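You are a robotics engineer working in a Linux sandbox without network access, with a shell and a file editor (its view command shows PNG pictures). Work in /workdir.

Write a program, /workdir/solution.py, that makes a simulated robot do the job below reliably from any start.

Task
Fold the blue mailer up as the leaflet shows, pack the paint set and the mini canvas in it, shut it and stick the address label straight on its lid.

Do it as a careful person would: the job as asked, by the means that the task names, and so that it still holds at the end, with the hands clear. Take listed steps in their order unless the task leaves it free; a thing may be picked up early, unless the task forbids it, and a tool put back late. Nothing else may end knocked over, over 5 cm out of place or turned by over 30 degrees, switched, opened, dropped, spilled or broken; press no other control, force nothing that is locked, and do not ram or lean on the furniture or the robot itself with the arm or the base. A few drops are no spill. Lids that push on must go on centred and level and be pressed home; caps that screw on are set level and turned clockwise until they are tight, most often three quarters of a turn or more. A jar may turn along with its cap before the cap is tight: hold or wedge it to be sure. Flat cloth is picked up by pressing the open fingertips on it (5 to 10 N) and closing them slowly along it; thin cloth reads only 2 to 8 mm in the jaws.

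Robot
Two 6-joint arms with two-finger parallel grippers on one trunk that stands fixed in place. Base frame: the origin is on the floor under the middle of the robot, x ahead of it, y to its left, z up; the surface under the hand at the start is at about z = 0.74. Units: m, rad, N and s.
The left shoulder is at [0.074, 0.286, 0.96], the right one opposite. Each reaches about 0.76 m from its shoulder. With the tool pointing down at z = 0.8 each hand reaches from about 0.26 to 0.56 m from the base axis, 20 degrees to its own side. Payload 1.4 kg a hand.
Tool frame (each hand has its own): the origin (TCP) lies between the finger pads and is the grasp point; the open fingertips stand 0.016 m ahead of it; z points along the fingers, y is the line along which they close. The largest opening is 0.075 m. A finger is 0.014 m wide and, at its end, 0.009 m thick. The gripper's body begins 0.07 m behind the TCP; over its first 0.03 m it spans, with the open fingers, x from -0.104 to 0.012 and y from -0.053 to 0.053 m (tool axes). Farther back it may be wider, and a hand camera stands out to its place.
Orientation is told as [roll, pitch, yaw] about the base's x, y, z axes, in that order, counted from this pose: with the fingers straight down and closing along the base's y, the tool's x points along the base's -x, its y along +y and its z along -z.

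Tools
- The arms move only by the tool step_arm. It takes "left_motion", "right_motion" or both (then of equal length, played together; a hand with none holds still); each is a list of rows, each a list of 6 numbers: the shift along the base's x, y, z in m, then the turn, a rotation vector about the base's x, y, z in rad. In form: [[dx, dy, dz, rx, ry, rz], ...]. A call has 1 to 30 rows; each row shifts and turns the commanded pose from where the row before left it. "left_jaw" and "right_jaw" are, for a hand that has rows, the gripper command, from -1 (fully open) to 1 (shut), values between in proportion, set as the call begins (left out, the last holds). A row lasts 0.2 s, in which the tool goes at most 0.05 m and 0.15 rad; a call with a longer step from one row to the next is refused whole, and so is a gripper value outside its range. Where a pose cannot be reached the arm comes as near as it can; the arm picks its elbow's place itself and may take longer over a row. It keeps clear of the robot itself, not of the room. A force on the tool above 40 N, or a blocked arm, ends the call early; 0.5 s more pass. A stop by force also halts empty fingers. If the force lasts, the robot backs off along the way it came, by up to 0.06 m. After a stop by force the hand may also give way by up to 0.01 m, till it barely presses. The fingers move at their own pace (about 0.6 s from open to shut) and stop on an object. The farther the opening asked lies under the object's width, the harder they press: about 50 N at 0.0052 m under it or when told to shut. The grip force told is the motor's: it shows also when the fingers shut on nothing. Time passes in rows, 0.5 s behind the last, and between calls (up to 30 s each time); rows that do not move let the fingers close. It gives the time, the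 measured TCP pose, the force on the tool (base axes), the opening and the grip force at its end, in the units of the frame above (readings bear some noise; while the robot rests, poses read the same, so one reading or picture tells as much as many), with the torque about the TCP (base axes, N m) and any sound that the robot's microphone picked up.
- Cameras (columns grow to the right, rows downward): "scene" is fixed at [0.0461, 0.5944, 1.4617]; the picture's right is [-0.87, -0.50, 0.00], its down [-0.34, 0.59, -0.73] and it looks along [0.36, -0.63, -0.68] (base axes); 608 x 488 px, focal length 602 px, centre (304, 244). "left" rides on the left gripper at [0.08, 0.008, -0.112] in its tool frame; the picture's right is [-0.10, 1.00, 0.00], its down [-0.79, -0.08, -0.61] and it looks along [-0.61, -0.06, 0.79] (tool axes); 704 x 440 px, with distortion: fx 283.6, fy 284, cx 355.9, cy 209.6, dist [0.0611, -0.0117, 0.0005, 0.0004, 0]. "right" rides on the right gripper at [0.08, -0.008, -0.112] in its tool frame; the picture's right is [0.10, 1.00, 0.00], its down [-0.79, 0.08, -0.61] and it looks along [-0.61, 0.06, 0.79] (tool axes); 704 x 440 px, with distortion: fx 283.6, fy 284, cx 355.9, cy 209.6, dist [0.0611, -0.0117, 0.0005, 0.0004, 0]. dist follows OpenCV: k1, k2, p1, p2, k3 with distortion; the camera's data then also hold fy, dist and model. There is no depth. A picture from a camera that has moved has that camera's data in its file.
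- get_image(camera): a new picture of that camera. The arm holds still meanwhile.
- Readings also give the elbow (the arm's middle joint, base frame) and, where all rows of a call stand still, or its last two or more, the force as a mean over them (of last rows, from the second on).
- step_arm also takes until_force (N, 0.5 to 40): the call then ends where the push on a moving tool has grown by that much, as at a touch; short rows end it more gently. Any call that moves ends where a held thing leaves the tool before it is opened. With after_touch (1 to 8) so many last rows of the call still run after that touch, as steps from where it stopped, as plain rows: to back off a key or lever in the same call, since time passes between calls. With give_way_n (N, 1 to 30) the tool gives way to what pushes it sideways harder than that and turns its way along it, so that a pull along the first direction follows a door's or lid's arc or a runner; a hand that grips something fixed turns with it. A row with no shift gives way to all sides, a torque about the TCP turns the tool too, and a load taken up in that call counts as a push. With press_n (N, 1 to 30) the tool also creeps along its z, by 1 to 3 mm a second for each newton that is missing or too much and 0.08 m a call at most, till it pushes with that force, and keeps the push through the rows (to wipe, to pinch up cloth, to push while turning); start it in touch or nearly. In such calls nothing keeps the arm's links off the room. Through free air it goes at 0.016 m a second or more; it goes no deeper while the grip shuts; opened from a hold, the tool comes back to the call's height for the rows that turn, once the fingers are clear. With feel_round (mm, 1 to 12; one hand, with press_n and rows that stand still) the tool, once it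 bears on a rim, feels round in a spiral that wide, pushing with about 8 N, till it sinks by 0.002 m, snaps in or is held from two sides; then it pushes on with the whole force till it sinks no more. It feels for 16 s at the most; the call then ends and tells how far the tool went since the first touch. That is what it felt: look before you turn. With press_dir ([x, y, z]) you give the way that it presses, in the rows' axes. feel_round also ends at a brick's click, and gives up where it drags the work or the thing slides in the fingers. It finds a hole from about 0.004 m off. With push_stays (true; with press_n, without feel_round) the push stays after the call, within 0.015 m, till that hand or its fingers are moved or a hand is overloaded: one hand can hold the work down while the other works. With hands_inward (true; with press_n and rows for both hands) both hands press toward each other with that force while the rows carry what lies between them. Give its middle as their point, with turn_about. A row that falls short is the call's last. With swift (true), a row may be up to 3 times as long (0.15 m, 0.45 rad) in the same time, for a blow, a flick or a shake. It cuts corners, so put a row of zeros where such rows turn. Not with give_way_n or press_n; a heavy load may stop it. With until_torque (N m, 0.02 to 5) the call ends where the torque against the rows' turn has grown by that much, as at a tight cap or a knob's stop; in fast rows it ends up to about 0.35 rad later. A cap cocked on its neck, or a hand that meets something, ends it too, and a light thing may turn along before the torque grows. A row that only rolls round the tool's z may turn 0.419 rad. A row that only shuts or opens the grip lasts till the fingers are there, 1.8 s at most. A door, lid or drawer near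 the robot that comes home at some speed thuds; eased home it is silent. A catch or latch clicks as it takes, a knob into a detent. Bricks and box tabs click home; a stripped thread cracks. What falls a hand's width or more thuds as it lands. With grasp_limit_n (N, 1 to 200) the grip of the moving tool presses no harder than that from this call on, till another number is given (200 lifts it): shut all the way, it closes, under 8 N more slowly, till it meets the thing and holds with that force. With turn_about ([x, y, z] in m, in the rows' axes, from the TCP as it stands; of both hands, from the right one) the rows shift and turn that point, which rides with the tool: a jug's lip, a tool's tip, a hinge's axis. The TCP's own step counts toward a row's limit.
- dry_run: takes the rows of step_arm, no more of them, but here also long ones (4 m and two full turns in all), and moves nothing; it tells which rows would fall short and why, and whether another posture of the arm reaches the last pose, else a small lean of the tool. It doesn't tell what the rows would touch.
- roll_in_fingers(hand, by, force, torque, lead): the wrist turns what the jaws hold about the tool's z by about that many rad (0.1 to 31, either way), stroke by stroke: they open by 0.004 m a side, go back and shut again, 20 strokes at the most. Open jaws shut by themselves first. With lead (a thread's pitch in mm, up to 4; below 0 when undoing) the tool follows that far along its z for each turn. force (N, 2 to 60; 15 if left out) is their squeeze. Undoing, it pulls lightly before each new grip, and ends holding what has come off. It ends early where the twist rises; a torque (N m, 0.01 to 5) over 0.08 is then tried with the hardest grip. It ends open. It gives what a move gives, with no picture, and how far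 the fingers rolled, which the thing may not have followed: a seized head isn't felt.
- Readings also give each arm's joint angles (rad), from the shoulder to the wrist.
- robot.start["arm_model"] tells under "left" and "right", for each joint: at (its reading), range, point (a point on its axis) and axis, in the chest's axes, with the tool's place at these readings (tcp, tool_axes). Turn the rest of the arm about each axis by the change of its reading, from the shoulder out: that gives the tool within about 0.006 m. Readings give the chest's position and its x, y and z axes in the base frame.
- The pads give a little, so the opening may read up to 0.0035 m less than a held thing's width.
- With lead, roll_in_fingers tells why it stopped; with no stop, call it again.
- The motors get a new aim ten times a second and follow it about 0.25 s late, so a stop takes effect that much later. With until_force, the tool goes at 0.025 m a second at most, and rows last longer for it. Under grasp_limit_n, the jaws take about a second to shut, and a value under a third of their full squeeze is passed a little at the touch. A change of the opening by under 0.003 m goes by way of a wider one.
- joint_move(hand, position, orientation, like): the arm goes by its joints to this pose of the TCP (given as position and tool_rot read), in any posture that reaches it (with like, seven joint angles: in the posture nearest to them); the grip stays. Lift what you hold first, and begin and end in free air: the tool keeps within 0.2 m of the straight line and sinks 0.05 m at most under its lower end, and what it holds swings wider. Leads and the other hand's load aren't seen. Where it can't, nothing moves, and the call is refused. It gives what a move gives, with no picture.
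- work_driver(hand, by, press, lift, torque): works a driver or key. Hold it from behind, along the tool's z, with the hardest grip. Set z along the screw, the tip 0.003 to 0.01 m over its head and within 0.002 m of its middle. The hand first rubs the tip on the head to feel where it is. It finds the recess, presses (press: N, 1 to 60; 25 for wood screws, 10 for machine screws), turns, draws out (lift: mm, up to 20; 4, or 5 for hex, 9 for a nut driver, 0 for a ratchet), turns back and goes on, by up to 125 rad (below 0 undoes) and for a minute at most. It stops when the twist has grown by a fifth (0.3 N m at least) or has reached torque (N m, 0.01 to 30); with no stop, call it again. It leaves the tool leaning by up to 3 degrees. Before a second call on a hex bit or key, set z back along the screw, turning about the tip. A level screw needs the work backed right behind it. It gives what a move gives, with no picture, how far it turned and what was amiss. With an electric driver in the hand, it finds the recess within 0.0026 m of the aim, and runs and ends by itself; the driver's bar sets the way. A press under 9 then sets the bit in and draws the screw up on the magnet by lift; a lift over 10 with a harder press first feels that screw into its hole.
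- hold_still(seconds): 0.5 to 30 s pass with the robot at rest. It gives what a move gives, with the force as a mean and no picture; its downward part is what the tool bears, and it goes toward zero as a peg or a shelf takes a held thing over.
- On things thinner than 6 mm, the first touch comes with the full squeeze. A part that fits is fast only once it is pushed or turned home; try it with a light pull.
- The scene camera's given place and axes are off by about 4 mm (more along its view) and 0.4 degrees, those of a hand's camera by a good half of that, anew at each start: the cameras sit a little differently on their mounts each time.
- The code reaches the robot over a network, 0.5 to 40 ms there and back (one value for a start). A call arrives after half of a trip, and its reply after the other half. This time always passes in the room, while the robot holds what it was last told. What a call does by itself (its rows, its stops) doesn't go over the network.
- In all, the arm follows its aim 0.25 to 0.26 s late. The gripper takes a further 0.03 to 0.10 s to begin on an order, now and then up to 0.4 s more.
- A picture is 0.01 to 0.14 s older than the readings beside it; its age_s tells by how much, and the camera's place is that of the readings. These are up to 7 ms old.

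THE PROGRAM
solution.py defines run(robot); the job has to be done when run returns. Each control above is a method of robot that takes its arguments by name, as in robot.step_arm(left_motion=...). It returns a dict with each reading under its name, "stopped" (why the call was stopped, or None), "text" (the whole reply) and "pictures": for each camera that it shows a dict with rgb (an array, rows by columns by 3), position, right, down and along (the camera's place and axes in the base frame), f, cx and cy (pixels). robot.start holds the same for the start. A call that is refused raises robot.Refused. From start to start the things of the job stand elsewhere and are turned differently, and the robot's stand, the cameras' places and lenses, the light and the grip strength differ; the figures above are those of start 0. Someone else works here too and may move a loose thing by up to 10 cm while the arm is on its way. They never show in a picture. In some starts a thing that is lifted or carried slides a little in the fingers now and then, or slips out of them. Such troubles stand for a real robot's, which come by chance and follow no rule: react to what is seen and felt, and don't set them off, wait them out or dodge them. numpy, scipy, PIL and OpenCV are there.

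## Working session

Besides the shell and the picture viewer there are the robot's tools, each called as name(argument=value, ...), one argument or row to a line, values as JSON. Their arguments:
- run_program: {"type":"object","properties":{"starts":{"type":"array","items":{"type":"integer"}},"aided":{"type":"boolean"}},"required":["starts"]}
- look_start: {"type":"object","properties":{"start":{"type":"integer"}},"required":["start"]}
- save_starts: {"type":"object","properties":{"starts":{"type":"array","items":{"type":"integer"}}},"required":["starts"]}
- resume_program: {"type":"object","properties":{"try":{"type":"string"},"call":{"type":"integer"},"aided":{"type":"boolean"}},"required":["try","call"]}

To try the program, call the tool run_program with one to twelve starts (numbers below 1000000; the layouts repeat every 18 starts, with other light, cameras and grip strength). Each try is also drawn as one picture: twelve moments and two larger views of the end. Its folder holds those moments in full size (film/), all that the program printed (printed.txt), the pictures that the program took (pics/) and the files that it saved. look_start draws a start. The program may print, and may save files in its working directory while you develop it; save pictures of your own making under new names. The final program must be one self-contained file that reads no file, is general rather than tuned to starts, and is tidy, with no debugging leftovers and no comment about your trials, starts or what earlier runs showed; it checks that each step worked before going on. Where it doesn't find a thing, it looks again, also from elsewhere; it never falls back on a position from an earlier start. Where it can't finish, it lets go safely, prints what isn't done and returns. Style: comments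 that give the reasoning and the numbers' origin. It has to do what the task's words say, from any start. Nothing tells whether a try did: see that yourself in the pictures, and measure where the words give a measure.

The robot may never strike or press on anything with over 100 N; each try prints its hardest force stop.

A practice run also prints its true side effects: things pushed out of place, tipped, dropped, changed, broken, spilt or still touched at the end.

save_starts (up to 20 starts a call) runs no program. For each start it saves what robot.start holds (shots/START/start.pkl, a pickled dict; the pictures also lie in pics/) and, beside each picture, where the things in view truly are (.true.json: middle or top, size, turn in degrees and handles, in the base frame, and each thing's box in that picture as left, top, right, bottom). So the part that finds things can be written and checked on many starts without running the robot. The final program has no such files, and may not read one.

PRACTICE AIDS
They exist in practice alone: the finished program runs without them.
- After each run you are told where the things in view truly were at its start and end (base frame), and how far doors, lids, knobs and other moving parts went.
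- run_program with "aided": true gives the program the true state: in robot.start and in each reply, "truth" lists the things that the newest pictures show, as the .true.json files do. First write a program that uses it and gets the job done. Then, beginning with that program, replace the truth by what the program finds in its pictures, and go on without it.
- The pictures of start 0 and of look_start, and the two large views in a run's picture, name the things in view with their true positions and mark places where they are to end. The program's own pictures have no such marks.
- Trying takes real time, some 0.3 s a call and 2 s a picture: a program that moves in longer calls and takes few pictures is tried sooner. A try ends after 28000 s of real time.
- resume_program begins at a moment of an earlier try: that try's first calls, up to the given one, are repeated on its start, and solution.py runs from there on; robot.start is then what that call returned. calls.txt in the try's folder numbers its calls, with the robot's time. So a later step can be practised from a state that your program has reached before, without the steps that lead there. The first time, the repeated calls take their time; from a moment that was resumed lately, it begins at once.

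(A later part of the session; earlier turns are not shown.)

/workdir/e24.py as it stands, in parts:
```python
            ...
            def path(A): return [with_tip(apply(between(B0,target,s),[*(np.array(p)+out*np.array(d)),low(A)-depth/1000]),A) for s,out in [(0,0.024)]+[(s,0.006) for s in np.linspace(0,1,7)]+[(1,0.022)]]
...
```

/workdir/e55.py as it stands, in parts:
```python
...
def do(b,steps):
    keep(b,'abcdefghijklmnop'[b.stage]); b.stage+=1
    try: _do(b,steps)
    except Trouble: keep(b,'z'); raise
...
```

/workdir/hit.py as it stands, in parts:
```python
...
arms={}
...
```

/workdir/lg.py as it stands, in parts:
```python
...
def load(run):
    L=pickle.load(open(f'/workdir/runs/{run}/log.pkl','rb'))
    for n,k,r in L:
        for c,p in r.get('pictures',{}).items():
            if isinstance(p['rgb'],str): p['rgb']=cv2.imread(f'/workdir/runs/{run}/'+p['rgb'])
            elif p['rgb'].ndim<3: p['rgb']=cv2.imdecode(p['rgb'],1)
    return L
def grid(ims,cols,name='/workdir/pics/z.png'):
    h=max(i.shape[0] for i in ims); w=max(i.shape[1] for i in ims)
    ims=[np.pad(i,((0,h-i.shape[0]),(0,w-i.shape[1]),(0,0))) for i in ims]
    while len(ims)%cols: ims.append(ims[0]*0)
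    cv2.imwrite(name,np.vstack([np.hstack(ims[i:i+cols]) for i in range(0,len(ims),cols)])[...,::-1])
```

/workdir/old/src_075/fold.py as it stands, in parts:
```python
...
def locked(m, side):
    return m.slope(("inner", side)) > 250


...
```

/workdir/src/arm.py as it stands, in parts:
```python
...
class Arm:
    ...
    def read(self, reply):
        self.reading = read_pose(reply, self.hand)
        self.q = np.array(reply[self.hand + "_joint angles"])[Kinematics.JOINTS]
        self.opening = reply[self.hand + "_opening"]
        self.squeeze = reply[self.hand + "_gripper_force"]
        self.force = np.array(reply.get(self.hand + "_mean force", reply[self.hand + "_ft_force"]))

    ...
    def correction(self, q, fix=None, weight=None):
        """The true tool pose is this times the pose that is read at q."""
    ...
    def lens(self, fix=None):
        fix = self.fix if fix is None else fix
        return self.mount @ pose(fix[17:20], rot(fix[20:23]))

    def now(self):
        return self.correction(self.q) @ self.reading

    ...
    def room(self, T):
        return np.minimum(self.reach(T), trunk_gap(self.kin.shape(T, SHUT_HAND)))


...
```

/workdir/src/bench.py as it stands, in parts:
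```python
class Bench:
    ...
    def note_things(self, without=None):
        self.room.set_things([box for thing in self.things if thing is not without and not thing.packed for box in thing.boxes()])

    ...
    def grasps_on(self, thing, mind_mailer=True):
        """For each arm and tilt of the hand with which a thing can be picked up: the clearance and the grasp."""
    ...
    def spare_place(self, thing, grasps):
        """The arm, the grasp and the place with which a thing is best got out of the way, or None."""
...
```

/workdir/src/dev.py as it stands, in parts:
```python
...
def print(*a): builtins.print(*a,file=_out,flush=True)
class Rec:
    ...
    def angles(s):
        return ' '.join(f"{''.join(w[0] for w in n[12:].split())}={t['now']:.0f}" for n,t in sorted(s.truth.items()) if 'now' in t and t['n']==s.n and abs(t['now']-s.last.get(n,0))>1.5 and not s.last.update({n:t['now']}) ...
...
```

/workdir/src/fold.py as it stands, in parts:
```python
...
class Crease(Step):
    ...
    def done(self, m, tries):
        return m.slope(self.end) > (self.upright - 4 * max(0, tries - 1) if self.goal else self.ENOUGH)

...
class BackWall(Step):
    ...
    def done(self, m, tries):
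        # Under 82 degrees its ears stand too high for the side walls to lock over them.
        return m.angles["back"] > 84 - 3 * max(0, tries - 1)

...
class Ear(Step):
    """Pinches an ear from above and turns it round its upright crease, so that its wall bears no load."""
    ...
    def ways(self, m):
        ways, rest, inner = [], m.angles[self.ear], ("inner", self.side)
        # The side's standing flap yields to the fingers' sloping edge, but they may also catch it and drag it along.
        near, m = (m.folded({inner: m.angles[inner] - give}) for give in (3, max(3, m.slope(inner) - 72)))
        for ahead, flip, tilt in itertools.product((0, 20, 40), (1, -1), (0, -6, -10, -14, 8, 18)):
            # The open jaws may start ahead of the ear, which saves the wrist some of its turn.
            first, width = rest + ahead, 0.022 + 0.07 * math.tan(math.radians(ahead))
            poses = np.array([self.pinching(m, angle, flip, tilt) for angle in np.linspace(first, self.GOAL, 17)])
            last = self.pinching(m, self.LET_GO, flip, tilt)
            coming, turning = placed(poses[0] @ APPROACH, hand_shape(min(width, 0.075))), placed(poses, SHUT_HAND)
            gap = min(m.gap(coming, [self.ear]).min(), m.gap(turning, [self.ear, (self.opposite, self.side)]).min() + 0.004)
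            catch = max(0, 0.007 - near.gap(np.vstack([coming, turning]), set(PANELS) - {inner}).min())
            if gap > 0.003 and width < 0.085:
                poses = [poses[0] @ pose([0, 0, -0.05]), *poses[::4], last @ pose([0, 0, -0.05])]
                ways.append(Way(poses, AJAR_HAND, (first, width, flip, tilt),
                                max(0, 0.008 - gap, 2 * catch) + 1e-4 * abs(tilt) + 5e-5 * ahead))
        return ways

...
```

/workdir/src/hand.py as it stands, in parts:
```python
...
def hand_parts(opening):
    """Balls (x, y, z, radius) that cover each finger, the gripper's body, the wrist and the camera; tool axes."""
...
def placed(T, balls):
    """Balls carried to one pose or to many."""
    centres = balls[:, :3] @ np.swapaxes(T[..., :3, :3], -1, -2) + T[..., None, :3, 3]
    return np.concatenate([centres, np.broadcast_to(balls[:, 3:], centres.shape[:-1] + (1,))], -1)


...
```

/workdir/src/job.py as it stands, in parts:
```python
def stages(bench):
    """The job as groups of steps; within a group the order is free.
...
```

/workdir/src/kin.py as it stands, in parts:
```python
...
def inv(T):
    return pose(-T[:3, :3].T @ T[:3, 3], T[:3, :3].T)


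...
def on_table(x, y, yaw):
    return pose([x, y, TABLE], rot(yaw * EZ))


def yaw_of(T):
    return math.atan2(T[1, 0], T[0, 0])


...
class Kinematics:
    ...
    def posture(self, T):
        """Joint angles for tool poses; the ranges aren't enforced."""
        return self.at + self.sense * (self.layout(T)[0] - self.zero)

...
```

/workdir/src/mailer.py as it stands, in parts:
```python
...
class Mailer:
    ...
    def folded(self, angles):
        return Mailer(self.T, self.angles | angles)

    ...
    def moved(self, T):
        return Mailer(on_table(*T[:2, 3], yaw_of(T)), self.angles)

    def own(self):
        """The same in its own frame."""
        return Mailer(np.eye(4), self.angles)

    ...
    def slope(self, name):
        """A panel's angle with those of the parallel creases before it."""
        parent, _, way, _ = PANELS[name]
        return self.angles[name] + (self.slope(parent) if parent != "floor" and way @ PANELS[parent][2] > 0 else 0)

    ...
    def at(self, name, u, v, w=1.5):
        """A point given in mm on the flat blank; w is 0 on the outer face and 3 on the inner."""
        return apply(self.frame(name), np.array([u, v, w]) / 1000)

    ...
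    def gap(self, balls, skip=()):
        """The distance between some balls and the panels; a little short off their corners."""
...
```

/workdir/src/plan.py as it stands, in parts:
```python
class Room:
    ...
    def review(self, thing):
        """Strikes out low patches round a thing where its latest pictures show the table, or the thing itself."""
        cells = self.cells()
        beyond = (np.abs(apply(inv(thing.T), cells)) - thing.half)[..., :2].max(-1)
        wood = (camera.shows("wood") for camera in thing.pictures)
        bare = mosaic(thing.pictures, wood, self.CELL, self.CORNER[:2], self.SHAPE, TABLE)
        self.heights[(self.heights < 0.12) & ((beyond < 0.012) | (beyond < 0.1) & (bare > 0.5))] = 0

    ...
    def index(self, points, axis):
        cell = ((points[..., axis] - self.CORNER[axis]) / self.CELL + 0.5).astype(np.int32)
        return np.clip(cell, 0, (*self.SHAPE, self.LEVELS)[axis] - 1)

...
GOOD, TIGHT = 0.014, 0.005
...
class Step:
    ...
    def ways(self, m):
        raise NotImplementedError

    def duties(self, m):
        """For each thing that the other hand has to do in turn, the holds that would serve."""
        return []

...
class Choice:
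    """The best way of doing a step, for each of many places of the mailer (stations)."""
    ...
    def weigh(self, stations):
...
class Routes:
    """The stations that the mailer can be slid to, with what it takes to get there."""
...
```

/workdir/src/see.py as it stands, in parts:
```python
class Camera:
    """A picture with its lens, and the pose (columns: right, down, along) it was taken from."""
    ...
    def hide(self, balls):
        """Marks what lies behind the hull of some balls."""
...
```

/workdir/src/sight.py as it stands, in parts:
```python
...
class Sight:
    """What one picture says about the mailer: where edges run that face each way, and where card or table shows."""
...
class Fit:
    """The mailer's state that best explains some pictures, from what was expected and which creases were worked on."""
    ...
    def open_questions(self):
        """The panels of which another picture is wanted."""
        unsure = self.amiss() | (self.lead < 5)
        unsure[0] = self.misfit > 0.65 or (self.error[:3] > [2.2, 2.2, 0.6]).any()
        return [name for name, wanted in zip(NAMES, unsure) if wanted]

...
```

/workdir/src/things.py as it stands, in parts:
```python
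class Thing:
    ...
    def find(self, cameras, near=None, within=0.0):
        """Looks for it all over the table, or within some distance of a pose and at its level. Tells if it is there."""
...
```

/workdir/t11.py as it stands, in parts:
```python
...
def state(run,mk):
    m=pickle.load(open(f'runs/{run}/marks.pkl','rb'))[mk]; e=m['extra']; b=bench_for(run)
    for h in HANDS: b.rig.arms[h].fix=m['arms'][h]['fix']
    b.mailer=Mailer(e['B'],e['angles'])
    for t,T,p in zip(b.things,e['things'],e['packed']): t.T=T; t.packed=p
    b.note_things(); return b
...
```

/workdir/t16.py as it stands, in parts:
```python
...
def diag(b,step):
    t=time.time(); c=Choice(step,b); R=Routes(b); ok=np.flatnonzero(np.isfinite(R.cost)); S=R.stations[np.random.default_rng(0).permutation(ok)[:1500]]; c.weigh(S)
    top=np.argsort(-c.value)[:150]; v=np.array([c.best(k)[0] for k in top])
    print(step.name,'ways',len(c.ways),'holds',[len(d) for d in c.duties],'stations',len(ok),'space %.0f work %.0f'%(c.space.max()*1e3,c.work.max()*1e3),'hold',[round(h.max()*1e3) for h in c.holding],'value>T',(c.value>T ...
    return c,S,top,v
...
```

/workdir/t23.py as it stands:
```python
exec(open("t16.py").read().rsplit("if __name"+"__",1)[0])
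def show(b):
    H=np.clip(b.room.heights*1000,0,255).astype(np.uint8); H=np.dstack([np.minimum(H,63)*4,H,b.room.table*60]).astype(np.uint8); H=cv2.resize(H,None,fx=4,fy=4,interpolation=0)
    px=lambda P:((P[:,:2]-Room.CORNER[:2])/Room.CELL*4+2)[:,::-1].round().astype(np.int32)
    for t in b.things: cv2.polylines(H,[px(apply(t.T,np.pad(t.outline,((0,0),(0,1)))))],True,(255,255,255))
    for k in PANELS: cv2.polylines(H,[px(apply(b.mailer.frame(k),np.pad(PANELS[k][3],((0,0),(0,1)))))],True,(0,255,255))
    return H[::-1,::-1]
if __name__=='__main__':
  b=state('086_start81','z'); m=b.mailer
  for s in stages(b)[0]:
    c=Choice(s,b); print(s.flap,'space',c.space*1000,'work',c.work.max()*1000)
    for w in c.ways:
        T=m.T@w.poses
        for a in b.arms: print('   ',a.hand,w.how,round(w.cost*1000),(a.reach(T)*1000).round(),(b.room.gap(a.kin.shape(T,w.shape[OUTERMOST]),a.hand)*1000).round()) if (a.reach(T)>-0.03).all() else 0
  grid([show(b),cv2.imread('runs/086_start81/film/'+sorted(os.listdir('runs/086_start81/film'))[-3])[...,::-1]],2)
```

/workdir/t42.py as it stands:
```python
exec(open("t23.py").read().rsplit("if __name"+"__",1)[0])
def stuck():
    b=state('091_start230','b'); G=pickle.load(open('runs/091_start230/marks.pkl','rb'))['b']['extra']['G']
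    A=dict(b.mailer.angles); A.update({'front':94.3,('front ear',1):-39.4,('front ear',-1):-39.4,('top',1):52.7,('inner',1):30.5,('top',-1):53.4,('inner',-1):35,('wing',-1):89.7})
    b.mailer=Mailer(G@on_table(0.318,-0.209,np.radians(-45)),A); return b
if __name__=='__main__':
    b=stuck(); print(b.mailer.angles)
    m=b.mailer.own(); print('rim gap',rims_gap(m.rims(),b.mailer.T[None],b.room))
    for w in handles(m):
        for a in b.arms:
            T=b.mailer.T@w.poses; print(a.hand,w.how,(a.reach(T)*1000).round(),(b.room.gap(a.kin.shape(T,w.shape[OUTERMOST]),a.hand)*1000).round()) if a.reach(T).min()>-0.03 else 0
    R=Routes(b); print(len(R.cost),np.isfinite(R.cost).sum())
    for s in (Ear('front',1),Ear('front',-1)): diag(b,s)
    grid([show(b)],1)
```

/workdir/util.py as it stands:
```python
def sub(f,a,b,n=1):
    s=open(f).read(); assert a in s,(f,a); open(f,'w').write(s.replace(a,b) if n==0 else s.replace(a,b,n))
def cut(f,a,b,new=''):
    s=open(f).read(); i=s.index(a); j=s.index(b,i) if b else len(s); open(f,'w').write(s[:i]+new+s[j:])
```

```bash
cd /workdir && export OMP_NUM_THREADS=1 OPENBLAS_NUM_THREADS=1 && sed -n 84,286p src/sight.py; cat sv.py | head -40
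```

```text
class Sight:
    """What one picture says about the mailer: where edges run that face each way, and where card or table shows."""
    WAYS = 16

    def __init__(self, camera, near):
        self.camera, self.calibrated = camera, camera.T
        self.nudge(np.zeros(6))
        card = cv2.GaussianBlur(np.clip((camera.blue - 0.14) / 0.16, 0, 1), (0, 0), 1.0)
        free = cv2.dilate(camera.hidden, np.ones((5, 5))) == 0
        rim, outward = image_edges(card, 0.06, 0.12)
        # Where card lies before card, only its shade changes, and it may do so either way.
        shade = np.log(camera.rgb[..., 2] + np.float32(12))
        fold, darker = image_edges(cv2.GaussianBlur(shade, (0, 0), 1.2) - 0.8 * cv2.GaussianBlur(shade, (0, 0), 3), 0.012, 0.018)
        fold &= free & (cv2.erode(card, np.ones((3, 3))) > 0.9)
        ways = np.float32(np.arange(self.WAYS) * 2 * np.pi / self.WAYS)
        edges = [rim & free & (np.cos(outward - way) > 0.92) for way in ways]
        edges += [fold & (np.abs(np.cos(darker - way)) > 0.92) for way in ways[:self.WAYS // 2]]
        self.distance = np.minimum([cv2.distanceTransform(np.uint8(~on), cv2.DIST_L2, 3) for on in edges], 999)
        evidence = card_evidence(camera)
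        # Grey may be a part of the robot that hides the card, so nothing is expected there.
        self.known = np.pad((cv2.blur(np.abs(evidence), (7, 7)) > 0.3)[2:-2, 2:-2], 2) & free
        depth = np.linalg.norm(near - self.eye)
        pixels = np.moveaxis(np.indices(card.shape)[::-1], 0, -1)
        step = max(2, round(0.009 * camera.f[0] / depth))
        pixels = pixels[::step, ::step][evidence[::step, ::step] != 0]
        rays = camera.rays(pixels) if len(pixels) else np.zeros((0, 3))
        wanted = np.linalg.norm(np.cross(rays, near - self.eye), axis=1) < 0.27 * np.linalg.norm(rays, axis=1)
        self.rays, self.votes = 5 * rays[wanted] @ camera.T[:3, :3], evidence[pixels[wanted, 1], pixels[wanted, 0]]

    def nudge(self, step):
        """Sets the camera off from its calibrated pose by a shift and a turn (base axes)."""
        self.step, self.eye = step, self.calibrated[:3, 3] + step[:3]
        self.camera.T = pose(self.eye, rot(step[3:]) @ self.calibrated[:3, :3])

    def expects(self, states):
        """The marks of some states, and how much more card than table their panels cover."""
        *marks, covered = marks_seen(self.eye, self.camera.f[0], states, self.rays @ self.camera.T[:3, :3].T)
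        return *marks, covered @ self.votes

    def projected(self, points, ways):
        """The marks' pixels, the directions out of their panels there, and the pixels to a millimetre."""
        pixels = self.camera.project(points)
        along = self.camera.project(points + 0.001 * ways) - pixels
        depth = (points - self.eye) @ self.camera.T[:3, 2]
        return pixels, np.arctan2(along[..., 0], -along[..., 1]), 0.001 * self.camera.f[0] / np.maximum(depth, 0.03)

    def looked_up(self, pixels, outward):
        """For each pixel the distance to an edge that faces its way, and whether the picture tells anything there."""
        column, row = (np.clip(pixels[..., k] + 0.5, 0, self.known.shape[1 - k] - 1).astype(int) for k in (0, 1))
        way = np.round(outward * self.WAYS / (2 * np.pi)).astype(int) % self.WAYS
        either_way = self.WAYS + way % (self.WAYS // 2)
        return self.distance[way, row, column], self.distance[either_way, row, column], self.known[row, column]

    def matches(self, points, ways, slack):
        """How well each mark lies on an edge, give or take slack (mm), from 0 to 1, and whether it could be seen."""
        pixels, outward, scale = self.projected(points, ways)
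        rim, fold, known = self.looked_up(pixels, outward)
        rim, fold = (np.exp(-0.5 * distance ** 2 / (1 + (slack * scale) ** 2)) for distance in (rim, fold))
        return known * np.maximum(rim, 0.7 * fold), known

    def partners(self, state, reach):
        """The marks that have an edge within reach (mm): which they are, their faces, its pixel, the way to it."""
        points, ways, weights, _ = (a[0] for a in self.expects(state[None]))
        pixels, outward, scale = self.projected(points, ways)
        normals = np.c_[np.cos(outward), np.sin(outward)]
        steps = np.linspace(-1, 1, 25) * (1.5 + reach * scale[:, None])
        rim, fold, known = self.looked_up(pixels[:, None] + steps[..., None] * normals[:, None], outward[:, None])
        distance = np.minimum(rim, fold + 0.4)
        best = np.arange(len(steps)), (distance + 0.15 * np.abs(steps)).argmin(1)
        ok = (weights > 0.2) & known[best] & (distance[best] < 1.5)
        local = np.einsum("nij,nj->ni", np.linalg.inv(frames_of(state[None])[0])[MARK_PANEL], np.c_[points, np.ones(len(points))])
        # The errors go together along an edge, so each mark counts little: as if it were 2 mm or 1.5 pixels off.
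        weighted = normals * (weights / np.hypot(1.5, 2 * scale))[:, None]
        return MARK_PANEL[ok], local[ok], (pixels + steps[best][:, None] * normals)[ok], weighted[ok]


class Fit:
    """The mailer's state that best explains some pictures, from what was expected and which creases were worked on."""
    MISS = 0.35   # what a mark without an edge costs, against 1 for one that has it
    # How far a hand's camera and the fixed one are off their calibrated poses (m, rad), from fits on many pictures.
    PLAY = np.repeat([(0.002, 0.007), (0.001, 0.0012)], 3, 1)

    def __init__(self, sights, expected, loose, wide=False):
        self.sights, self.expected = sights, state_of(expected)
        self.loose = np.array([name in loose for name in NAMES])
        self.state, self.lead = self.expected.copy(), np.full(len(NAMES), np.inf)
        for sight in sights:
            sight.nudge(np.zeros(6))
        if wide:
            self.place(16, 10, 9, 10)
        self.place(7 if wide else 11, 3, 3, 1)
        self.refine()
        for _ in range(3 if wide else 2):
            for group in GROUPS:
                if (self.loose | self.amiss())[group].any():
                    self.scan(group)
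            self.refine()
            if not self.amiss().any():
                break
        self.mailer, self.score = mailer_of(self.state), self.scores(self.state[None], 2.5)[0]
        # Right fits miss about a third as many marks as they find, wrong ones more than they find.
        self.misfit = (self.missed.sum() + 20) / (self.found.sum() + 1)

    def amiss(self):
        """The panels whose edges are mostly not where they should be."""
        return self.missed > 4 + self.found

    def open_questions(self):
        """The panels of which another picture is wanted."""
        unsure = self.amiss() | (self.lead < 5)
        unsure[0] = self.misfit > 0.65 or (self.error[:3] > [2.2, 2.2, 0.6]).any()
        return [name for name, wanted in zip(NAMES, unsure) if wanted]

    def scores(self, states, slack):
        out = []
        for part in np.array_split(states, len(states) // 40 + 1):
            score = 0
            for sight in self.sights:
                points, ways, weights, covered = sight.expects(part)
                match, known = sight.matches(points, ways, slack)
                score = score + dot(weights, match - self.MISS * known) + 0.5 * covered
            out.append(score - 1e4 * np.maximum(0, TABLE - 0.008 - points[..., 2].min(1)))
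        return np.concatenate(out)

    def place(self, shift, shifts, turn, turns):
        """Tries the mailer, folded as it is, so many steps (mm) and turns (degrees) to each side."""
        steps = shift * np.arange(-shifts, shifts + 1)
        moves = np.array(list(itertools.product(steps, steps, turn * np.arange(-turns, turns + 1))))
        floors = floors_of(self.state[:3] + moves) @ inv(floors_of(self.state[None])[0])
        score, trust = -2 * np.log1p(dot(moves, moves) / 100), np.where(self.loose, 0.4, 1)
        for k, parent in enumerate(PARENTS):
            trust[k] = min(trust[k], trust[parent])
        for sight in self.sights:
            points, ways, weights, _ = (a[0] for a in sight.expects(self.state[None]))
            some, weights = np.flatnonzero(weights > 0.4)[::3], weights * trust[MARK_PANEL]
            for part in np.array_split(np.arange(len(moves)), len(moves) // 500 + 1):
                turned = floors[part, :3, :3].swapaxes(1, 2)
                match, known = sight.matches(points[some] @ turned + floors[part, None, :3, 3], ways[some] @ turned, shift / 2)
                score[part] += 3 * (match - self.MISS * known) @ weights[some]
        self.state[:3] += moves[score.argmax()]

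    def scan(self, group):
        """Tries all angles of a crease, or of two that move each other."""
        axes = [np.r_[self.state[3 + k], np.arange(LIMITS[0, k], LIMITS[1, k], 5 if len(group) == 1 else 9)] for k in group[:2]]
        if len(group) == 3:
            axes[1] = np.r_[self.state[3 + np.array(group[1:])].sum(), np.arange(0, 200, 9)]
        angles = np.array(list(itertools.product(*axes)))
        if len(group) == 3:
            # The strip on top of a side wall is too narrow to tell its two creases apart; they about share the bend.
            angles = np.c_[angles[:, 0], angles[:, 1:] * [0.52, 0.48]]
            angles[0] = self.state[3 + np.array(group)]
            # Unless the outer wall is up and holds it, the inner one springs back.
            angles = angles[(angles[:, 0] > 70) | (angles[:, 1:].sum(1) < 135)]
        states = np.tile(self.state, (len(angles), 1))
        states[:, 3 + np.array(group)] = angles
        change = np.where(self.loose[group], 0.1, 1) * (angles - self.expected[3 + np.array(group)])
        score = self.scores(states, 2.5 if len(group) == 1 else 4) - 3.5 * np.log1p(dot(change, change) / 50)
        self.state = states[score.argmax()]
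        others = np.abs(np.cumsum(angles - angles[score.argmax()], 1)).max(1) > 20
        self.lead[group] = score.max() - score[others].max()

    def refine(self):
        """Fits all numbers at once, and lets each camera move by what its calibration leaves open."""
        start, size = self.state.copy(), len(self.state)
        spread = np.r_[10, 10, 3, np.where(self.loose, 12, np.where(start[3:] % 90 == 0, 1, 4))]
        spread = np.concatenate([spread] + [self.PLAY[int(sight.camera.arm is None)] for sight in self.sights])
        z = np.r_[0 * start, np.ravel([sight.step for sight in self.sights])] / spread
        for reach in (7, 4, 2.5):
            tried = (z + np.r_[np.zeros((1, len(z))), 0.01 * np.eye(len(z))]) * spread
            frames, errors = frames_of(start + tried[:, :size]), []
            for k, sight in enumerate(self.sights):
                sight.nudge(tried[0, size + 6 * k:size + 6 * k + 6])
                panel, local, pixels, normals = sight.partners(start + tried[0, :size], reach)
                points = np.einsum("hnij,nj->hni", frames[:, panel, :3], local) - sight.eye
                shift, turn = np.split((tried - tried[0])[:, None, size + 6 * k:size + 6 * k + 6], 2, -1)
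                errors.append(dot(sight.camera.project(sight.eye + points - shift - np.cross(turn, points)) - pixels, normals))
            errors = np.concatenate(errors, 1)
            e, J, change = errors[0], (errors[1:] - errors[0]).T / 0.01, 0 * z
            for scale in np.array([0.3, 0.2, 0.15, 0.15]) * reach:
                weighted = J.T / (1 + ((e + J @ change) / scale) ** 2)
                information = weighted @ J + np.eye(len(z))
                change = -np.linalg.solve(information, weighted @ e + z)
            z += change
        self.state = start + (z * spread)[:size]
        self.state[3:] = np.clip(self.state[3:], *LIMITS)
        for side in (1, -1):
            # Walls that lie this close together can't be told from locked ones.
            wall = 3 + np.array([NAMES.index((part, side)) for part in ("outer", "top", "inner")])
            if self.state[wall[0]] > 82 and self.state[wall].sum() > 250:
                self.state[wall] = 90
        self.error = (np.sqrt(np.diag(np.linalg.inv(information))) * spread)[:size]
        self.found, self.missed = np.zeros((2, len(NAMES)))
        for sight, step in zip(self.sights, (z * spread)[size:].reshape(-1, 6)):
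            sight.nudge(step)
            points, ways, weights, _ = sight.expects(self.state[None])
            match, known = sight.matches(points, ways, 2.5)
            self.found += np.bincount(MARK_PANEL, (weights * match)[0], len(NAMES))
            self.missed += np.bincount(MARK_PANEL, (weights * (known - match))[0], len(NAMES))


# The creases in the order in which they move each other.
import time
exec(open('st.py').read())
def survey(run):
    Lg=load(run); blank,Ts,fix,truth=pickle.load(open(f'runs/{run}/survey.pkl','rb'))
    views=[Camera(p) for n,k,r in Lg[1:] for c,p in r.get('pictures',{}).items()][:len(Ts)]
    for c,(T,h) in zip(views,Ts): c.T=T; c.hand=h
    return blank,views,truth
```

```bash
cd /workdir && export OMP_NUM_THREADS=1 OPENBLAS_NUM_THREADS=1 && cat > t43.py <<'E'
exec(open("t42.py").read().rsplit("if __name"+"__",1)[0])
import glob,json
d='runs/090_start230'
calls=[l.split() for l in open(d+'/calls.txt') if l[0].isdigit()]
pics=sorted(glob.glob(d+'/pics/*.png'),key=lambda f:int(os.path.basename(f).split('_')[0]))[3:]
P={int(c[0]):f for f,c in zip(pics,[c for c in calls if c[3]=='get_image'])}
b=stuck(); scene=pickle.load(open('runs/091_start230/marks.pkl','rb'))['b']['scene']
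def cam(n,width=0.03):
    f=P[n]; p=json.load(open(f[:-3]+'json')); p['rgb']=cv2.imread(f)[...,::-1].copy(); c=Camera(p); h=f.split('_')[-1][:-4]
    if h=='scene': c.T=scene; return c
    a=b.rig.arms[h]; reading=c.given@inv(a.mount); q=a.kin.posture(reading); now=a.correction(q)@reading; c.arm=a; c.T=now@a.lens()
    for part in hand_parts(width)[:3]: c.hide(placed(now,part))
    return c
def txt(fit): return f"{fit.misfit:.2f} {fit.mailer.T[:2,3].round(3)} {np.degrees(yaw_of(fit.mailer.T)):.0f} "+' '.join(f'{k}={v:.0f}' for k,v in fit.mailer.angles.items() if abs(v)>3)+f' ? {fit.open_questions()}'
if __name__=='__main__':
    m=b.mailer; near=m.at('floor',0,40)
    S=[Sight(cam(444),near),Sight(cam(443,0.06),near)]
    fit=max((Fit(S,m.moved(on_table(0.38,-0.14,np.radians(y))),[('wing',-1),('wing',1)],wide=True) for y in (-30,30,90)),key=lambda f:f.score); print(txt(fit))
    e=fit.mailer.moved(m.T)
    fit=Fit([Sight(cam(452),near),Sight(cam(451),near)],e,[]); print(txt(fit))
    b.mailer=fit.mailer
    for s in (Ear('front',1),Ear('front',-1)): diag(b,s)
    m=stuck().mailer.own()
    for front in (88,94,100):
        for inner in (20,30,40,50):
            print(front,inner,[(len(Ear('front',1).ways(mm)),len(Ear('front',1).duties(mm)[0])) for ear in (-60,-40,-20,0) for mm in [m.folded({'front':front,('front ear',1):ear,('front ear',-1):ear,('inner',1):inner,('inner',-1):inner})]])
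E
python3 t43.py
```

```text
0.31 [ 0.37 -0.13] 29 front=97 tuck=65 ('front ear', 1)=-41 ('wing', 1)=93 ('top', 1)=53 ('inner', 1)=30 ('front ear', -1)=-40 ('wing', -1)=97 ('top', -1)=54 ('inner', -1)=36 ? []
0.42 [ 0.32 -0.21] -46 front=96 tuck=64 ('front ear', 1)=-41 ('wing', 1)=98 ('top', 1)=54 ('inner', 1)=32 ('front ear', -1)=-40 ('wing', -1)=97 ('top', -1)=53 ('inner', -1)=35 ? []
turn a front ear in ways 4 holds [9] stations 6704 space 1000 work 16 hold [28] value>T 96 best [-1000. -1000. -1000.] hg 0.015 t 2
turn a front ear in ways 4 holds [11] stations 6704 space 1000 work 12 hold [28] value>T 19 best [-1000. -1000. -1000.] hg 0.026 t 2
88 20 [(20, 18), (21, 18), (21, 18), (19, 17)]
88 30 [(20, 13), (20, 13), (21, 13), (19, 13)]
88 40 [(20, 17), (20, 17), (21, 17), (19, 18)]
88 50 [(20, 192), (20, 193), (21, 194), (19, 194)]
94 20 [(11, 17), (11, 18), (12, 16), (10, 16)]
94 30 [(10, 12), (10, 13), (11, 12), (10, 12)]
94 40 [(10, 16), (10, 16), (11, 17), (10, 15)]
94 50 [(10, 158), (10, 158), (11, 158), (10, 158)]
100 20 [(0, 17), (0, 16), (0, 16), (0, 13)]
100 30 [(0, 12), (0, 12), (0, 12), (0, 10)]
100 40 [(0, 16), (0, 16), (0, 16), (0, 15)]
100 50 [(0, 134), (0, 134), (0, 134), (0, 134)]
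```

```bash
cd /workdir && export OMP_NUM_THREADS=1 OPENBLAS_NUM_THREADS=1 && python3 - <<'E'
from util import sub
sub('src/fold.py','''        near, m = (m.folded({inner: m.angles[inner] - give}) for give in (3, max(3, m.slope(inner) - 72)))
''','''        near, m = (m.folded({inner: m.angles[inner] - give}) for give in (3, max(3, m.slope(inner) - 72)))
        # A wall that leans inward is drawn upright by its ear.
        drawn, held = m.folded({self.wall: min(m.angles[self.wall], 90.5)}), [self.ear, (self.opposite, self.side)]
''',1)
sub('src/fold.py','''m.gap(turning, [self.ear, (self.opposite, self.side)]).min() + 0.004)''','''drawn.gap(turning, held).min() + 0.004)''',1)
E
python3 t43.py | tail -14
cat > t44.py <<'E'
"""Dead ends: recorded states with noise on the angles; is there still a station for each stage?"""
exec(open("t23.py").read().rsplit("if __name"+"__",1)[0])
import glob
def value(b,step,S):
    c=Choice(step,b); c.weigh(S); top=np.argsort(-c.value)[:60]; best=-1
    for k in top:
        if c.value[k]<=max(best,TIGHT) or best>0.012: break
        best=max(best,c.best(k)[0])
    return best*1000,len(c.ways),[len(d) for d in c.duties]
if __name__=='__main__':
  rng=np.random.default_rng(int(sys.argv[1])); runs=[d[5:] for d in sorted(glob.glob('runs/091_*')+glob.glob('runs/088_*'))]; t0=time.time()
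  while time.time()-t0<float(sys.argv[3]):
    run=rng.choice(runs); mk=rng.choice(list(sys.argv[2]))
    try: b=state(run,mk)
    except KeyError: continue
    m=b.mailer; A={}
    for k,v in m.angles.items():
        if abs(v)>10 and not (k[0] in('outer','top','inner') and m.locked(k[1])) and not (mk>'e' and (k in('front','back') or 'ear' in k[0])): A[k]=v+rng.normal(0,4 if k[0] in ('top','inner') else 5 if k in('front','back') else 8)
    b.mailer=m.folded(A); R=Routes(b); ok=np.flatnonzero(np.isfinite(R.cost)); S=R.stations[rng.permutation(ok)[:1500]]
    for s in stages(b)['abcdefghijk'.index(mk)]:
        if s.done(b.mailer,0): continue
        v,w,h=value(b,s,S); print(mk,run,'BAD' if v<5 else 'low' if v<9 else 'ok',round(v),s.name,getattr(s,'side',''),w,h,len(ok),{k if isinstance(k,str) else k[0]+'+-'[k[1]<0]:round(v) for k,v in A.items()} if v<9 else '',flush=True)
E
(python3 t44.py 1 bcd 280 > /tmp/a.txt 2>&1 & python3 t44.py 2 efghi 280 > /tmp/b.txt 2>&1; wait); cat /tmp/a.txt /tmp/b.txt | awk '{print $1,$3}' | sort | uniq -c | tr '\n' ';'; grep -h -v " ok " /tmp/a.txt /tmp/b.txt | sort | tr -d "'" | cut -c1-300 | head -40
```

```text
turn a front ear in ways 19 holds [9] stations 6704 space 1000 work 26 hold [28] value>T 465 best [22.72 22.72 22.44] hg 0.038 t 3
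turn a front ear in ways 19 holds [11] stations 6704 space 1000 work 26 hold [28] value>T 659 best [23.52 23.28 22.28] hg 0.049 t 3
88 20 [(20, 18), (21, 18), (21, 18), (19, 17)]
88 30 [(20, 13), (20, 13), (21, 13), (19, 13)]
88 40 [(20, 17), (20, 17), (21, 17), (19, 18)]
88 50 [(20, 192), (20, 193), (21, 194), (19, 194)]
94 20 [(20, 17), (20, 18), (21, 16), (19, 16)]
94 30 [(19, 12), (19, 13), (20, 12), (19, 12)]
94 40 [(19, 16), (19, 16), (20, 17), (19, 15)]
94 50 [(19, 158), (19, 158), (20, 158), (19, 158)]
100 20 [(19, 17), (19, 16), (20, 16), (19, 13)]
100 30 [(19, 12), (19, 12), (19, 12), (17, 10)]
100 40 [(19, 16), (19, 16), (19, 16), (17, 15)]
100 50 [(19, 134), (19, 134), (19, 134), (17, 134)]
     40 b ok;     13 c ok;     18 d ok;     12 e ok;     12 f ok;      9 g ok;      8 h ok;      5 i ok;
```

```bash
cd /workdir && export OMP_NUM_THREADS=1 OPENBLAS_NUM_THREADS=1 && cat > t45.py <<'E'
exec(open("t43.py").read().rsplit("if __name"+"__",1)[0])
G=pickle.load(open('runs/091_start230/marks.pkl','rb'))['b']['extra']['G']
p,c=b.goods; exp=p.T
print(p.find([cam(459,0),cam(460)],exp,0.11),p.T[:2,3],np.degrees(yaw_of(p.T)),(G@on_table(0.427,-0.512,0))[:2,3])
p.T=G@on_table(0.427,-0.512,np.radians(-171)); b.note_things()
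sh=lambda t:{(a.hand,k):round(g*1000) for (a,k),(g,_) in b.grasps_on(t).items()}
print(sh(p),sh(c)); H=show(b); pl=b.spare_place(p,b.grasps_on(p)); print(pl and (pl[1:3],pl[3][:2,3]))
b.room.review(p); print(sh(p),sh(c)); pl=b.spare_place(p,b.grasps_on(p)); print(pl and (pl[1:3],pl[3][:2,3]))
grid([H,cv2.imread(P[459])[...,::-1]],2)
E
python3 t45.py; sed -i 's/A\[k\]=v+rng.normal(0,/A[k]=v+float(os.environ.get("K",1))*rng.normal(0,/' t44.py; (K=1.8 python3 t44.py 3 bcd 420 > /tmp/a.txt 2>&1 & K=1.8 python3 t44.py 4 efghi 420 > /tmp/b.txt 2>&1; wait); cat /tmp/a.txt /tmp/b.txt | awk '{print $1,$3}' | sort | uniq -c | tr '\n' ';'; grep -h -v " ok " /tmp/a.txt /tmp/b.txt | sort | tr -d "'" | cut -c1-300 | head -40
```

```text
True [ 0.45 -0.53] 3.61483266699394 [ 0.43 -0.51]
{} {('right', 0): 9, ('right', -12): 8, ('right', 12): 13, ('right', -24): 16, ('right', -36): 10}
None
{} {('right', 0): 9, ('right', -12): 8, ('right', 12): 13, ('right', -24): 16, ('right', -36): 10}
None
      1 b BAD;      5 b low;     28 b ok;     13 c ok;     10 d BAD;      2 d low;     12 d ok;      3 e BAD;      1 e low;      4 e ok;     14 f ok;      1 g BAD;      9 g ok;      9 h ok;      1 i low;     17 i ok;b 088_start91 low 8 turn a front ear in -1 22 [154] 8127 {front: 94, tuck: 89, front ear+: -17, wing+: 124, top+: 54, inner+: 47, front ear-: -38, wing-: 93, top-: 33, inner-: 37}
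b 088_start91 low 9 turn a front ear in 1 17 [21] 8127 {front: 94, tuck: 89, front ear+: -17, wing+: 124, top+: 54, inner+: 47, front ear-: -38, wing-: 93, top-: 33, inner-: 37}
b 091_start266 BAD -1000 turn a front ear in 1 29 [194] 7965 {front: 75, tuck: 96, front ear+: -29, wing+: 93, top+: 26, inner+: 48, front ear-: -20, wing-: 97, top-: 68, inner-: 56}
b 091_start266 low 7 turn a front ear in -1 26 [21] 7965 {front: 75, tuck: 96, front ear+: -29, wing+: 93, top+: 26, inner+: 48, front ear-: -20, wing-: 97, top-: 68, inner-: 56}
b 091_start284 low 7 turn a front ear in -1 21 [12] 7673 {front: 90, tuck: 71, front ear+: -30, wing+: 84, top+: 42, inner+: 45, front ear-: -18, wing-: 85, top-: 70, inner-: 46}
b 091_start284 low 7 turn a front ear in 1 21 [171] 7673 {front: 90, tuck: 71, front ear+: -30, wing+: 84, top+: 42, inner+: 45, front ear-: -18, wing-: 85, top-: 70, inner-: 46}
d 088_start105 BAD -1000 turn a back ear in -1 5 [28] 8536 {front: 97, back: 91, lid: -66, tuck: 39, front ear+: 88, back ear+: -62, wing+: 94, top+: 53, inner+: 50, front ear-: 59, back ear-: -39, wing-: 75, top-: 50, inner-: 45}
d 088_start105 BAD -1000 turn a back ear in 1 2 [43] 8536 {front: 97, back: 91, lid: -66, tuck: 39, front ear+: 88, back ear+: -62, wing+: 94, top+: 53, inner+: 50, front ear-: 59, back ear-: -39, wing-: 75, top-: 50, inner-: 45}
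d 088_start94 BAD -1000 turn a back ear in -1 3 [31] 12025 {front: 91, back: 92, lid: -66, tuck: 5, front ear+: 109, back ear+: -68, wing+: 93, top+: 55, inner+: 51, front ear-: 80, back ear-: -57, wing-: 80, top-: 46, inner-: 49}
d 088_start94 BAD -1000 turn a back ear in 1 0 [56] 12025 {front: 91, back: 92, lid: -66, tuck: 5, front ear+: 109, back ear+: -68, wing+: 93, top+: 55, inner+: 51, front ear-: 80, back ear-: -57, wing-: 80, top-: 46, inner-: 49}
d 088_start96 BAD -1000 turn a back ear in 1 6 [17] 10182 {front: 79, back: 95, lid: -45, tuck: 16, front ear+: 120, back ear+: -47, wing+: 87, top+: 25, inner+: 35, front ear-: 72, back ear-: -54, wing-: 112, top-: 55, inner-: 42}
d 088_start96 low 5 turn a back ear in -1 1 [36] 10182 {front: 79, back: 95, lid: -45, tuck: 16, front ear+: 120, back ear+: -47, wing+: 87, top+: 25, inner+: 35, front ear-: 72, back ear-: -54, wing-: 112, top-: 55, inner-: 42}
d 091_start230 BAD -1000 turn a back ear in 1 7 [29] 9270 {front: 86, back: 92, lid: -52, tuck: 14, front ear+: 70, back ear+: -33, wing+: 129, top+: 44, inner+: 24, front ear-: 74, back ear-: -9, wing-: 91, top-: 50, inner-: 55}
d 091_start230 low 7 turn a back ear in -1 8 [24] 9270 {front: 86, back: 92, lid: -52, tuck: 14, front ear+: 70, back ear+: -33, wing+: 129, top+: 44, inner+: 24, front ear-: 74, back ear-: -9, wing-: 91, top-: 50, inner-: 55}
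d 091_start247 BAD -1000 turn a back ear in -1 0 [10] 14096 {front: 90, back: 95, lid: -19, tuck: -8, front ear+: 76, back ear+: -62, wing+: 71, top+: 32, inner+: 37, front ear-: 98, back ear-: -41, wing-: 97, top-: 51, inner-: 33}
d 091_start247 BAD -1000 turn a back ear in 1 0 [10] 14096 {front: 90, back: 95, lid: -19, tuck: -8, front ear+: 76, back ear+: -62, wing+: 71, top+: 32, inner+: 37, front ear-: 98, back ear-: -41, wing-: 97, top-: 51, inner-: 33}
d 091_start248 BAD -1000 turn a back ear in 1 1 [8] 10049 {front: 98, back: 90, lid: -43, tuck: 16, front ear+: 98, back ear+: -60, wing+: 83, top+: 51, inner+: 37, front ear-: 94, back ear-: -51, wing-: 60, top-: 53, inner-: 32}
d 091_start284 BAD -1000 turn a back ear in 1 0 [10] 9875 {front: 69, back: 110, lid: -52, tuck: 25, front ear+: 101, back ear+: -65, wing+: 93, top+: 42, inner+: 45, front ear-: 95, back ear-: -24, wing-: 96, top-: 40, inner-: 36}
e 088_start100 BAD -1000 roll a side wall over -1 0 [10] 15555 {front: 71, back: 103, lid: -43, tuck: 34, front ear+: 91, back ear+: 80, wing+: 108, top+: 45, inner+: 39, front ear-: 82, back ear-: 84, wing-: 88, top-: 43, inner-: 40}
e 088_start100 BAD -1000 roll a side wall over 1 0 [24] 15555 {front: 71, back: 103, lid: -43, tuck: 34, front ear+: 91, back ear+: 80, wing+: 108, top+: 45, inner+: 39, front ear-: 82, back ear-: 84, wing-: 88, top-: 43, inner-: 40}
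e 088_start94 BAD -1000 roll a side wall over -1 0 [23] 14235 {front: 78, back: 91, lid: -37, tuck: 53, front ear+: 110, back ear+: 85, wing+: 77, top+: 49, inner+: 47, front ear-: 112, back ear-: 89, wing-: 100, top-: 41, inner-: 42}
e 088_start94 low 7 roll a side wall over 1 1 [14] 14235 {front: 78, back: 91, lid: -37, tuck: 53, front ear+: 110, back ear+: 85, wing+: 77, top+: 49, inner+: 47, front ear-: 112, back ear-: 89, wing-: 100, top-: 41, inner-: 42}
g 091_start249 BAD -1000 pack the paint set  0 [] 15322 {lid: -66, tuck: 75, wing+: 85, wing-: 104}
i 091_start284 low 8 shut the lid  18 [1] 16684 {lid: -49, tuck: 67, wing+: 75, wing-: 77}
```

View /workdir/pics/z.png

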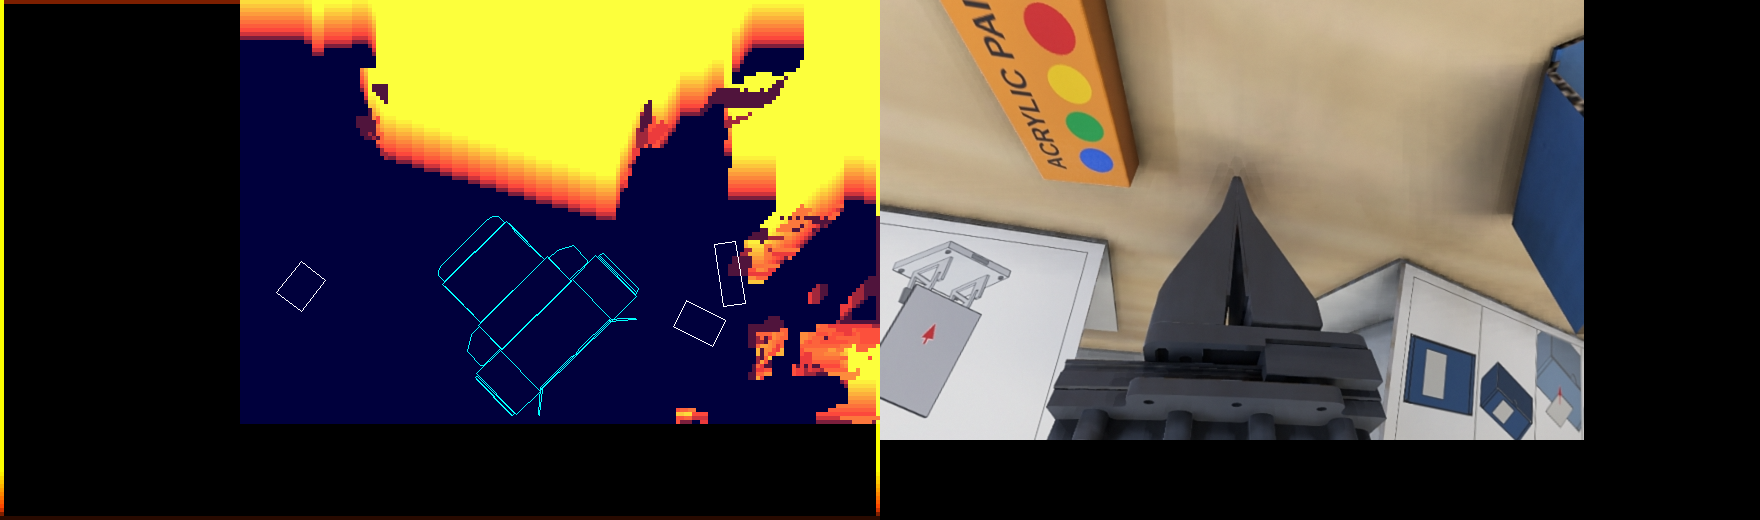

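```bash
cd /workdir && ls && cat final.py | head -60 && wc -l src/*.py && diff -r src old/src_090 | head -80
```

```text
b
body.py
build.py
cal0.py
cal3.py
closeups.pkl
dr.py
draw.py
e20.py
e21.py
e22.py
e23.py
e24.py
e25.py
e26.py
e27.py
e28.py
e29.py
e30.py
e31.py
e32.py
e33.py
e34.py
e35.py
e36.py
e37.py
e38.py
e39.py
e40.py
e41.py
e42.py
e43.py
e44.py
e45.py
e46.py
e47.py
e48.py
e49.py
e50.py
e51.py
e52.py
e53.py
e54.py
e55.py
ends.py
f
final.py
fix_003_start0.pkl
fix_003_start7.pkl
fs.py
g
geo0.py
guard.py
hit.py
l
lg.py
lint.py
lk.py
maps.py
mock.py
o
old
pics
pv.py
r1.py
r2.py
r3.py
r4.py
r5.py
r6.py
r7.py
r8.py
reach.py
replay.py
rooms
rp.py
runs
rv.py
s7.py
shots
solution.py
src
st.py
start0
stiff.py
stops.py
sv.py
t1.py
t10.py
t11.py
t12.py
t13.py
t14.py
t15.py
t16.py
t17.py
t18.py
t19.py
t2.py
t20.py
t21.py
t22.py
t23.py
t24.py
t25.py
t26.py
t27.py
t28.py
t29.py
t3.py
t30.py
t31.py
t32.py
t33.py
t34.py
t35.py
t36.py
t37.py
t38.py
t39.py
t4.py
t40.py
t41.py
t42.py
t43.py
t44.py
t45.py
t5.py
t6.py
t7.py
t7all.sh
t7all.txt
t8.py
t9.py
tab.py
tr.py
ts.py
util.py
v0.py
v1.py
v2.py
v3.py
v4.py
v5.py
v6.py
v7.py
x.py
x_085.py
x_old.py
z.png
"""Builds the self-contained solution.py from src/, without the logging calls."""
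import ast,re
HEAD=open('src/HEAD').read()
TITLES=dict(l.strip().split(' ',1) for l in open('src/TITLES'))
LOG={'debug','debug_look','debug_side','debug_lid','debug_fit','debug_found','label_note'}
def clean(s):
    lines=s.split('\n'); tree=ast.parse(s); drop=set()
    for n in ast.walk(tree):
        if isinstance(n,ast.Expr) and isinstance(n.value,ast.Call) and getattr(n.value.func,'id',None) in LOG:
            drop|=set(range(n.lineno-1,n.end_lineno))
    s='\n'.join(l for i,l in enumerate(lines) if i not in drop)
    lines=s.split('\n')
    for n in ast.walk(ast.parse(s)):
        if isinstance(n,ast.ExceptHandler) and n.name and not any(isinstance(x,ast.Name) and x.id==n.name for x in ast.walk(n)):
            lines[n.lineno-1]=lines[n.lineno-1].replace(' as '+n.name,'')
    return '\n'.join(lines)
out=HEAD
for m in open('src/ORDER').read().split():
    s=clean(open(f'src/{m}.py').read())
    title=f'# {"-"*118}\n# {TITLES[m]}\n# {"-"*118}\n'
    if m=='kin':
        k=s.index('\nEX, EY, EZ'); out+=s[:k]+'\n'+title+s[k:]
    else:
        body=s.lstrip('\n'); out=out.rstrip('\n')+'\n\n\n'+title+('\n\n' if re.match('def |class ',body) else '\n')+body
compile(out,'solution.py','exec')
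open('solution.py','w').write(out)
print(out.count('\n'),'lines')
   236 src/arm.py
   447 src/bench.py
   146 src/blank.py
    38 src/dev.py
   582 src/fold.py
    99 src/hand.py
    45 src/job.py
   180 src/kin.py
   137 src/mailer.py
   323 src/pack.py
   335 src/plan.py
    79 src/see.py
   289 src/sight.py
   117 src/survey.py
    99 src/things.py
  3152 total
diff -r src/fold.py old/src_090/fold.py
381,382d380
<         # A wall that leans inward is drawn upright by its ear.
<         drawn, held = m.folded({self.wall: min(m.angles[self.wall], 90.5)}), [self.ear, (self.opposite, self.side)]
389c387
<             gap = min(m.gap(coming, [self.ear]).min(), drawn.gap(turning, held).min() + 0.004)
---
>             gap = min(m.gap(coming, [self.ear]).min(), m.gap(turning, [self.ear, (self.opposite, self.side)]).min() + 0.004)
```

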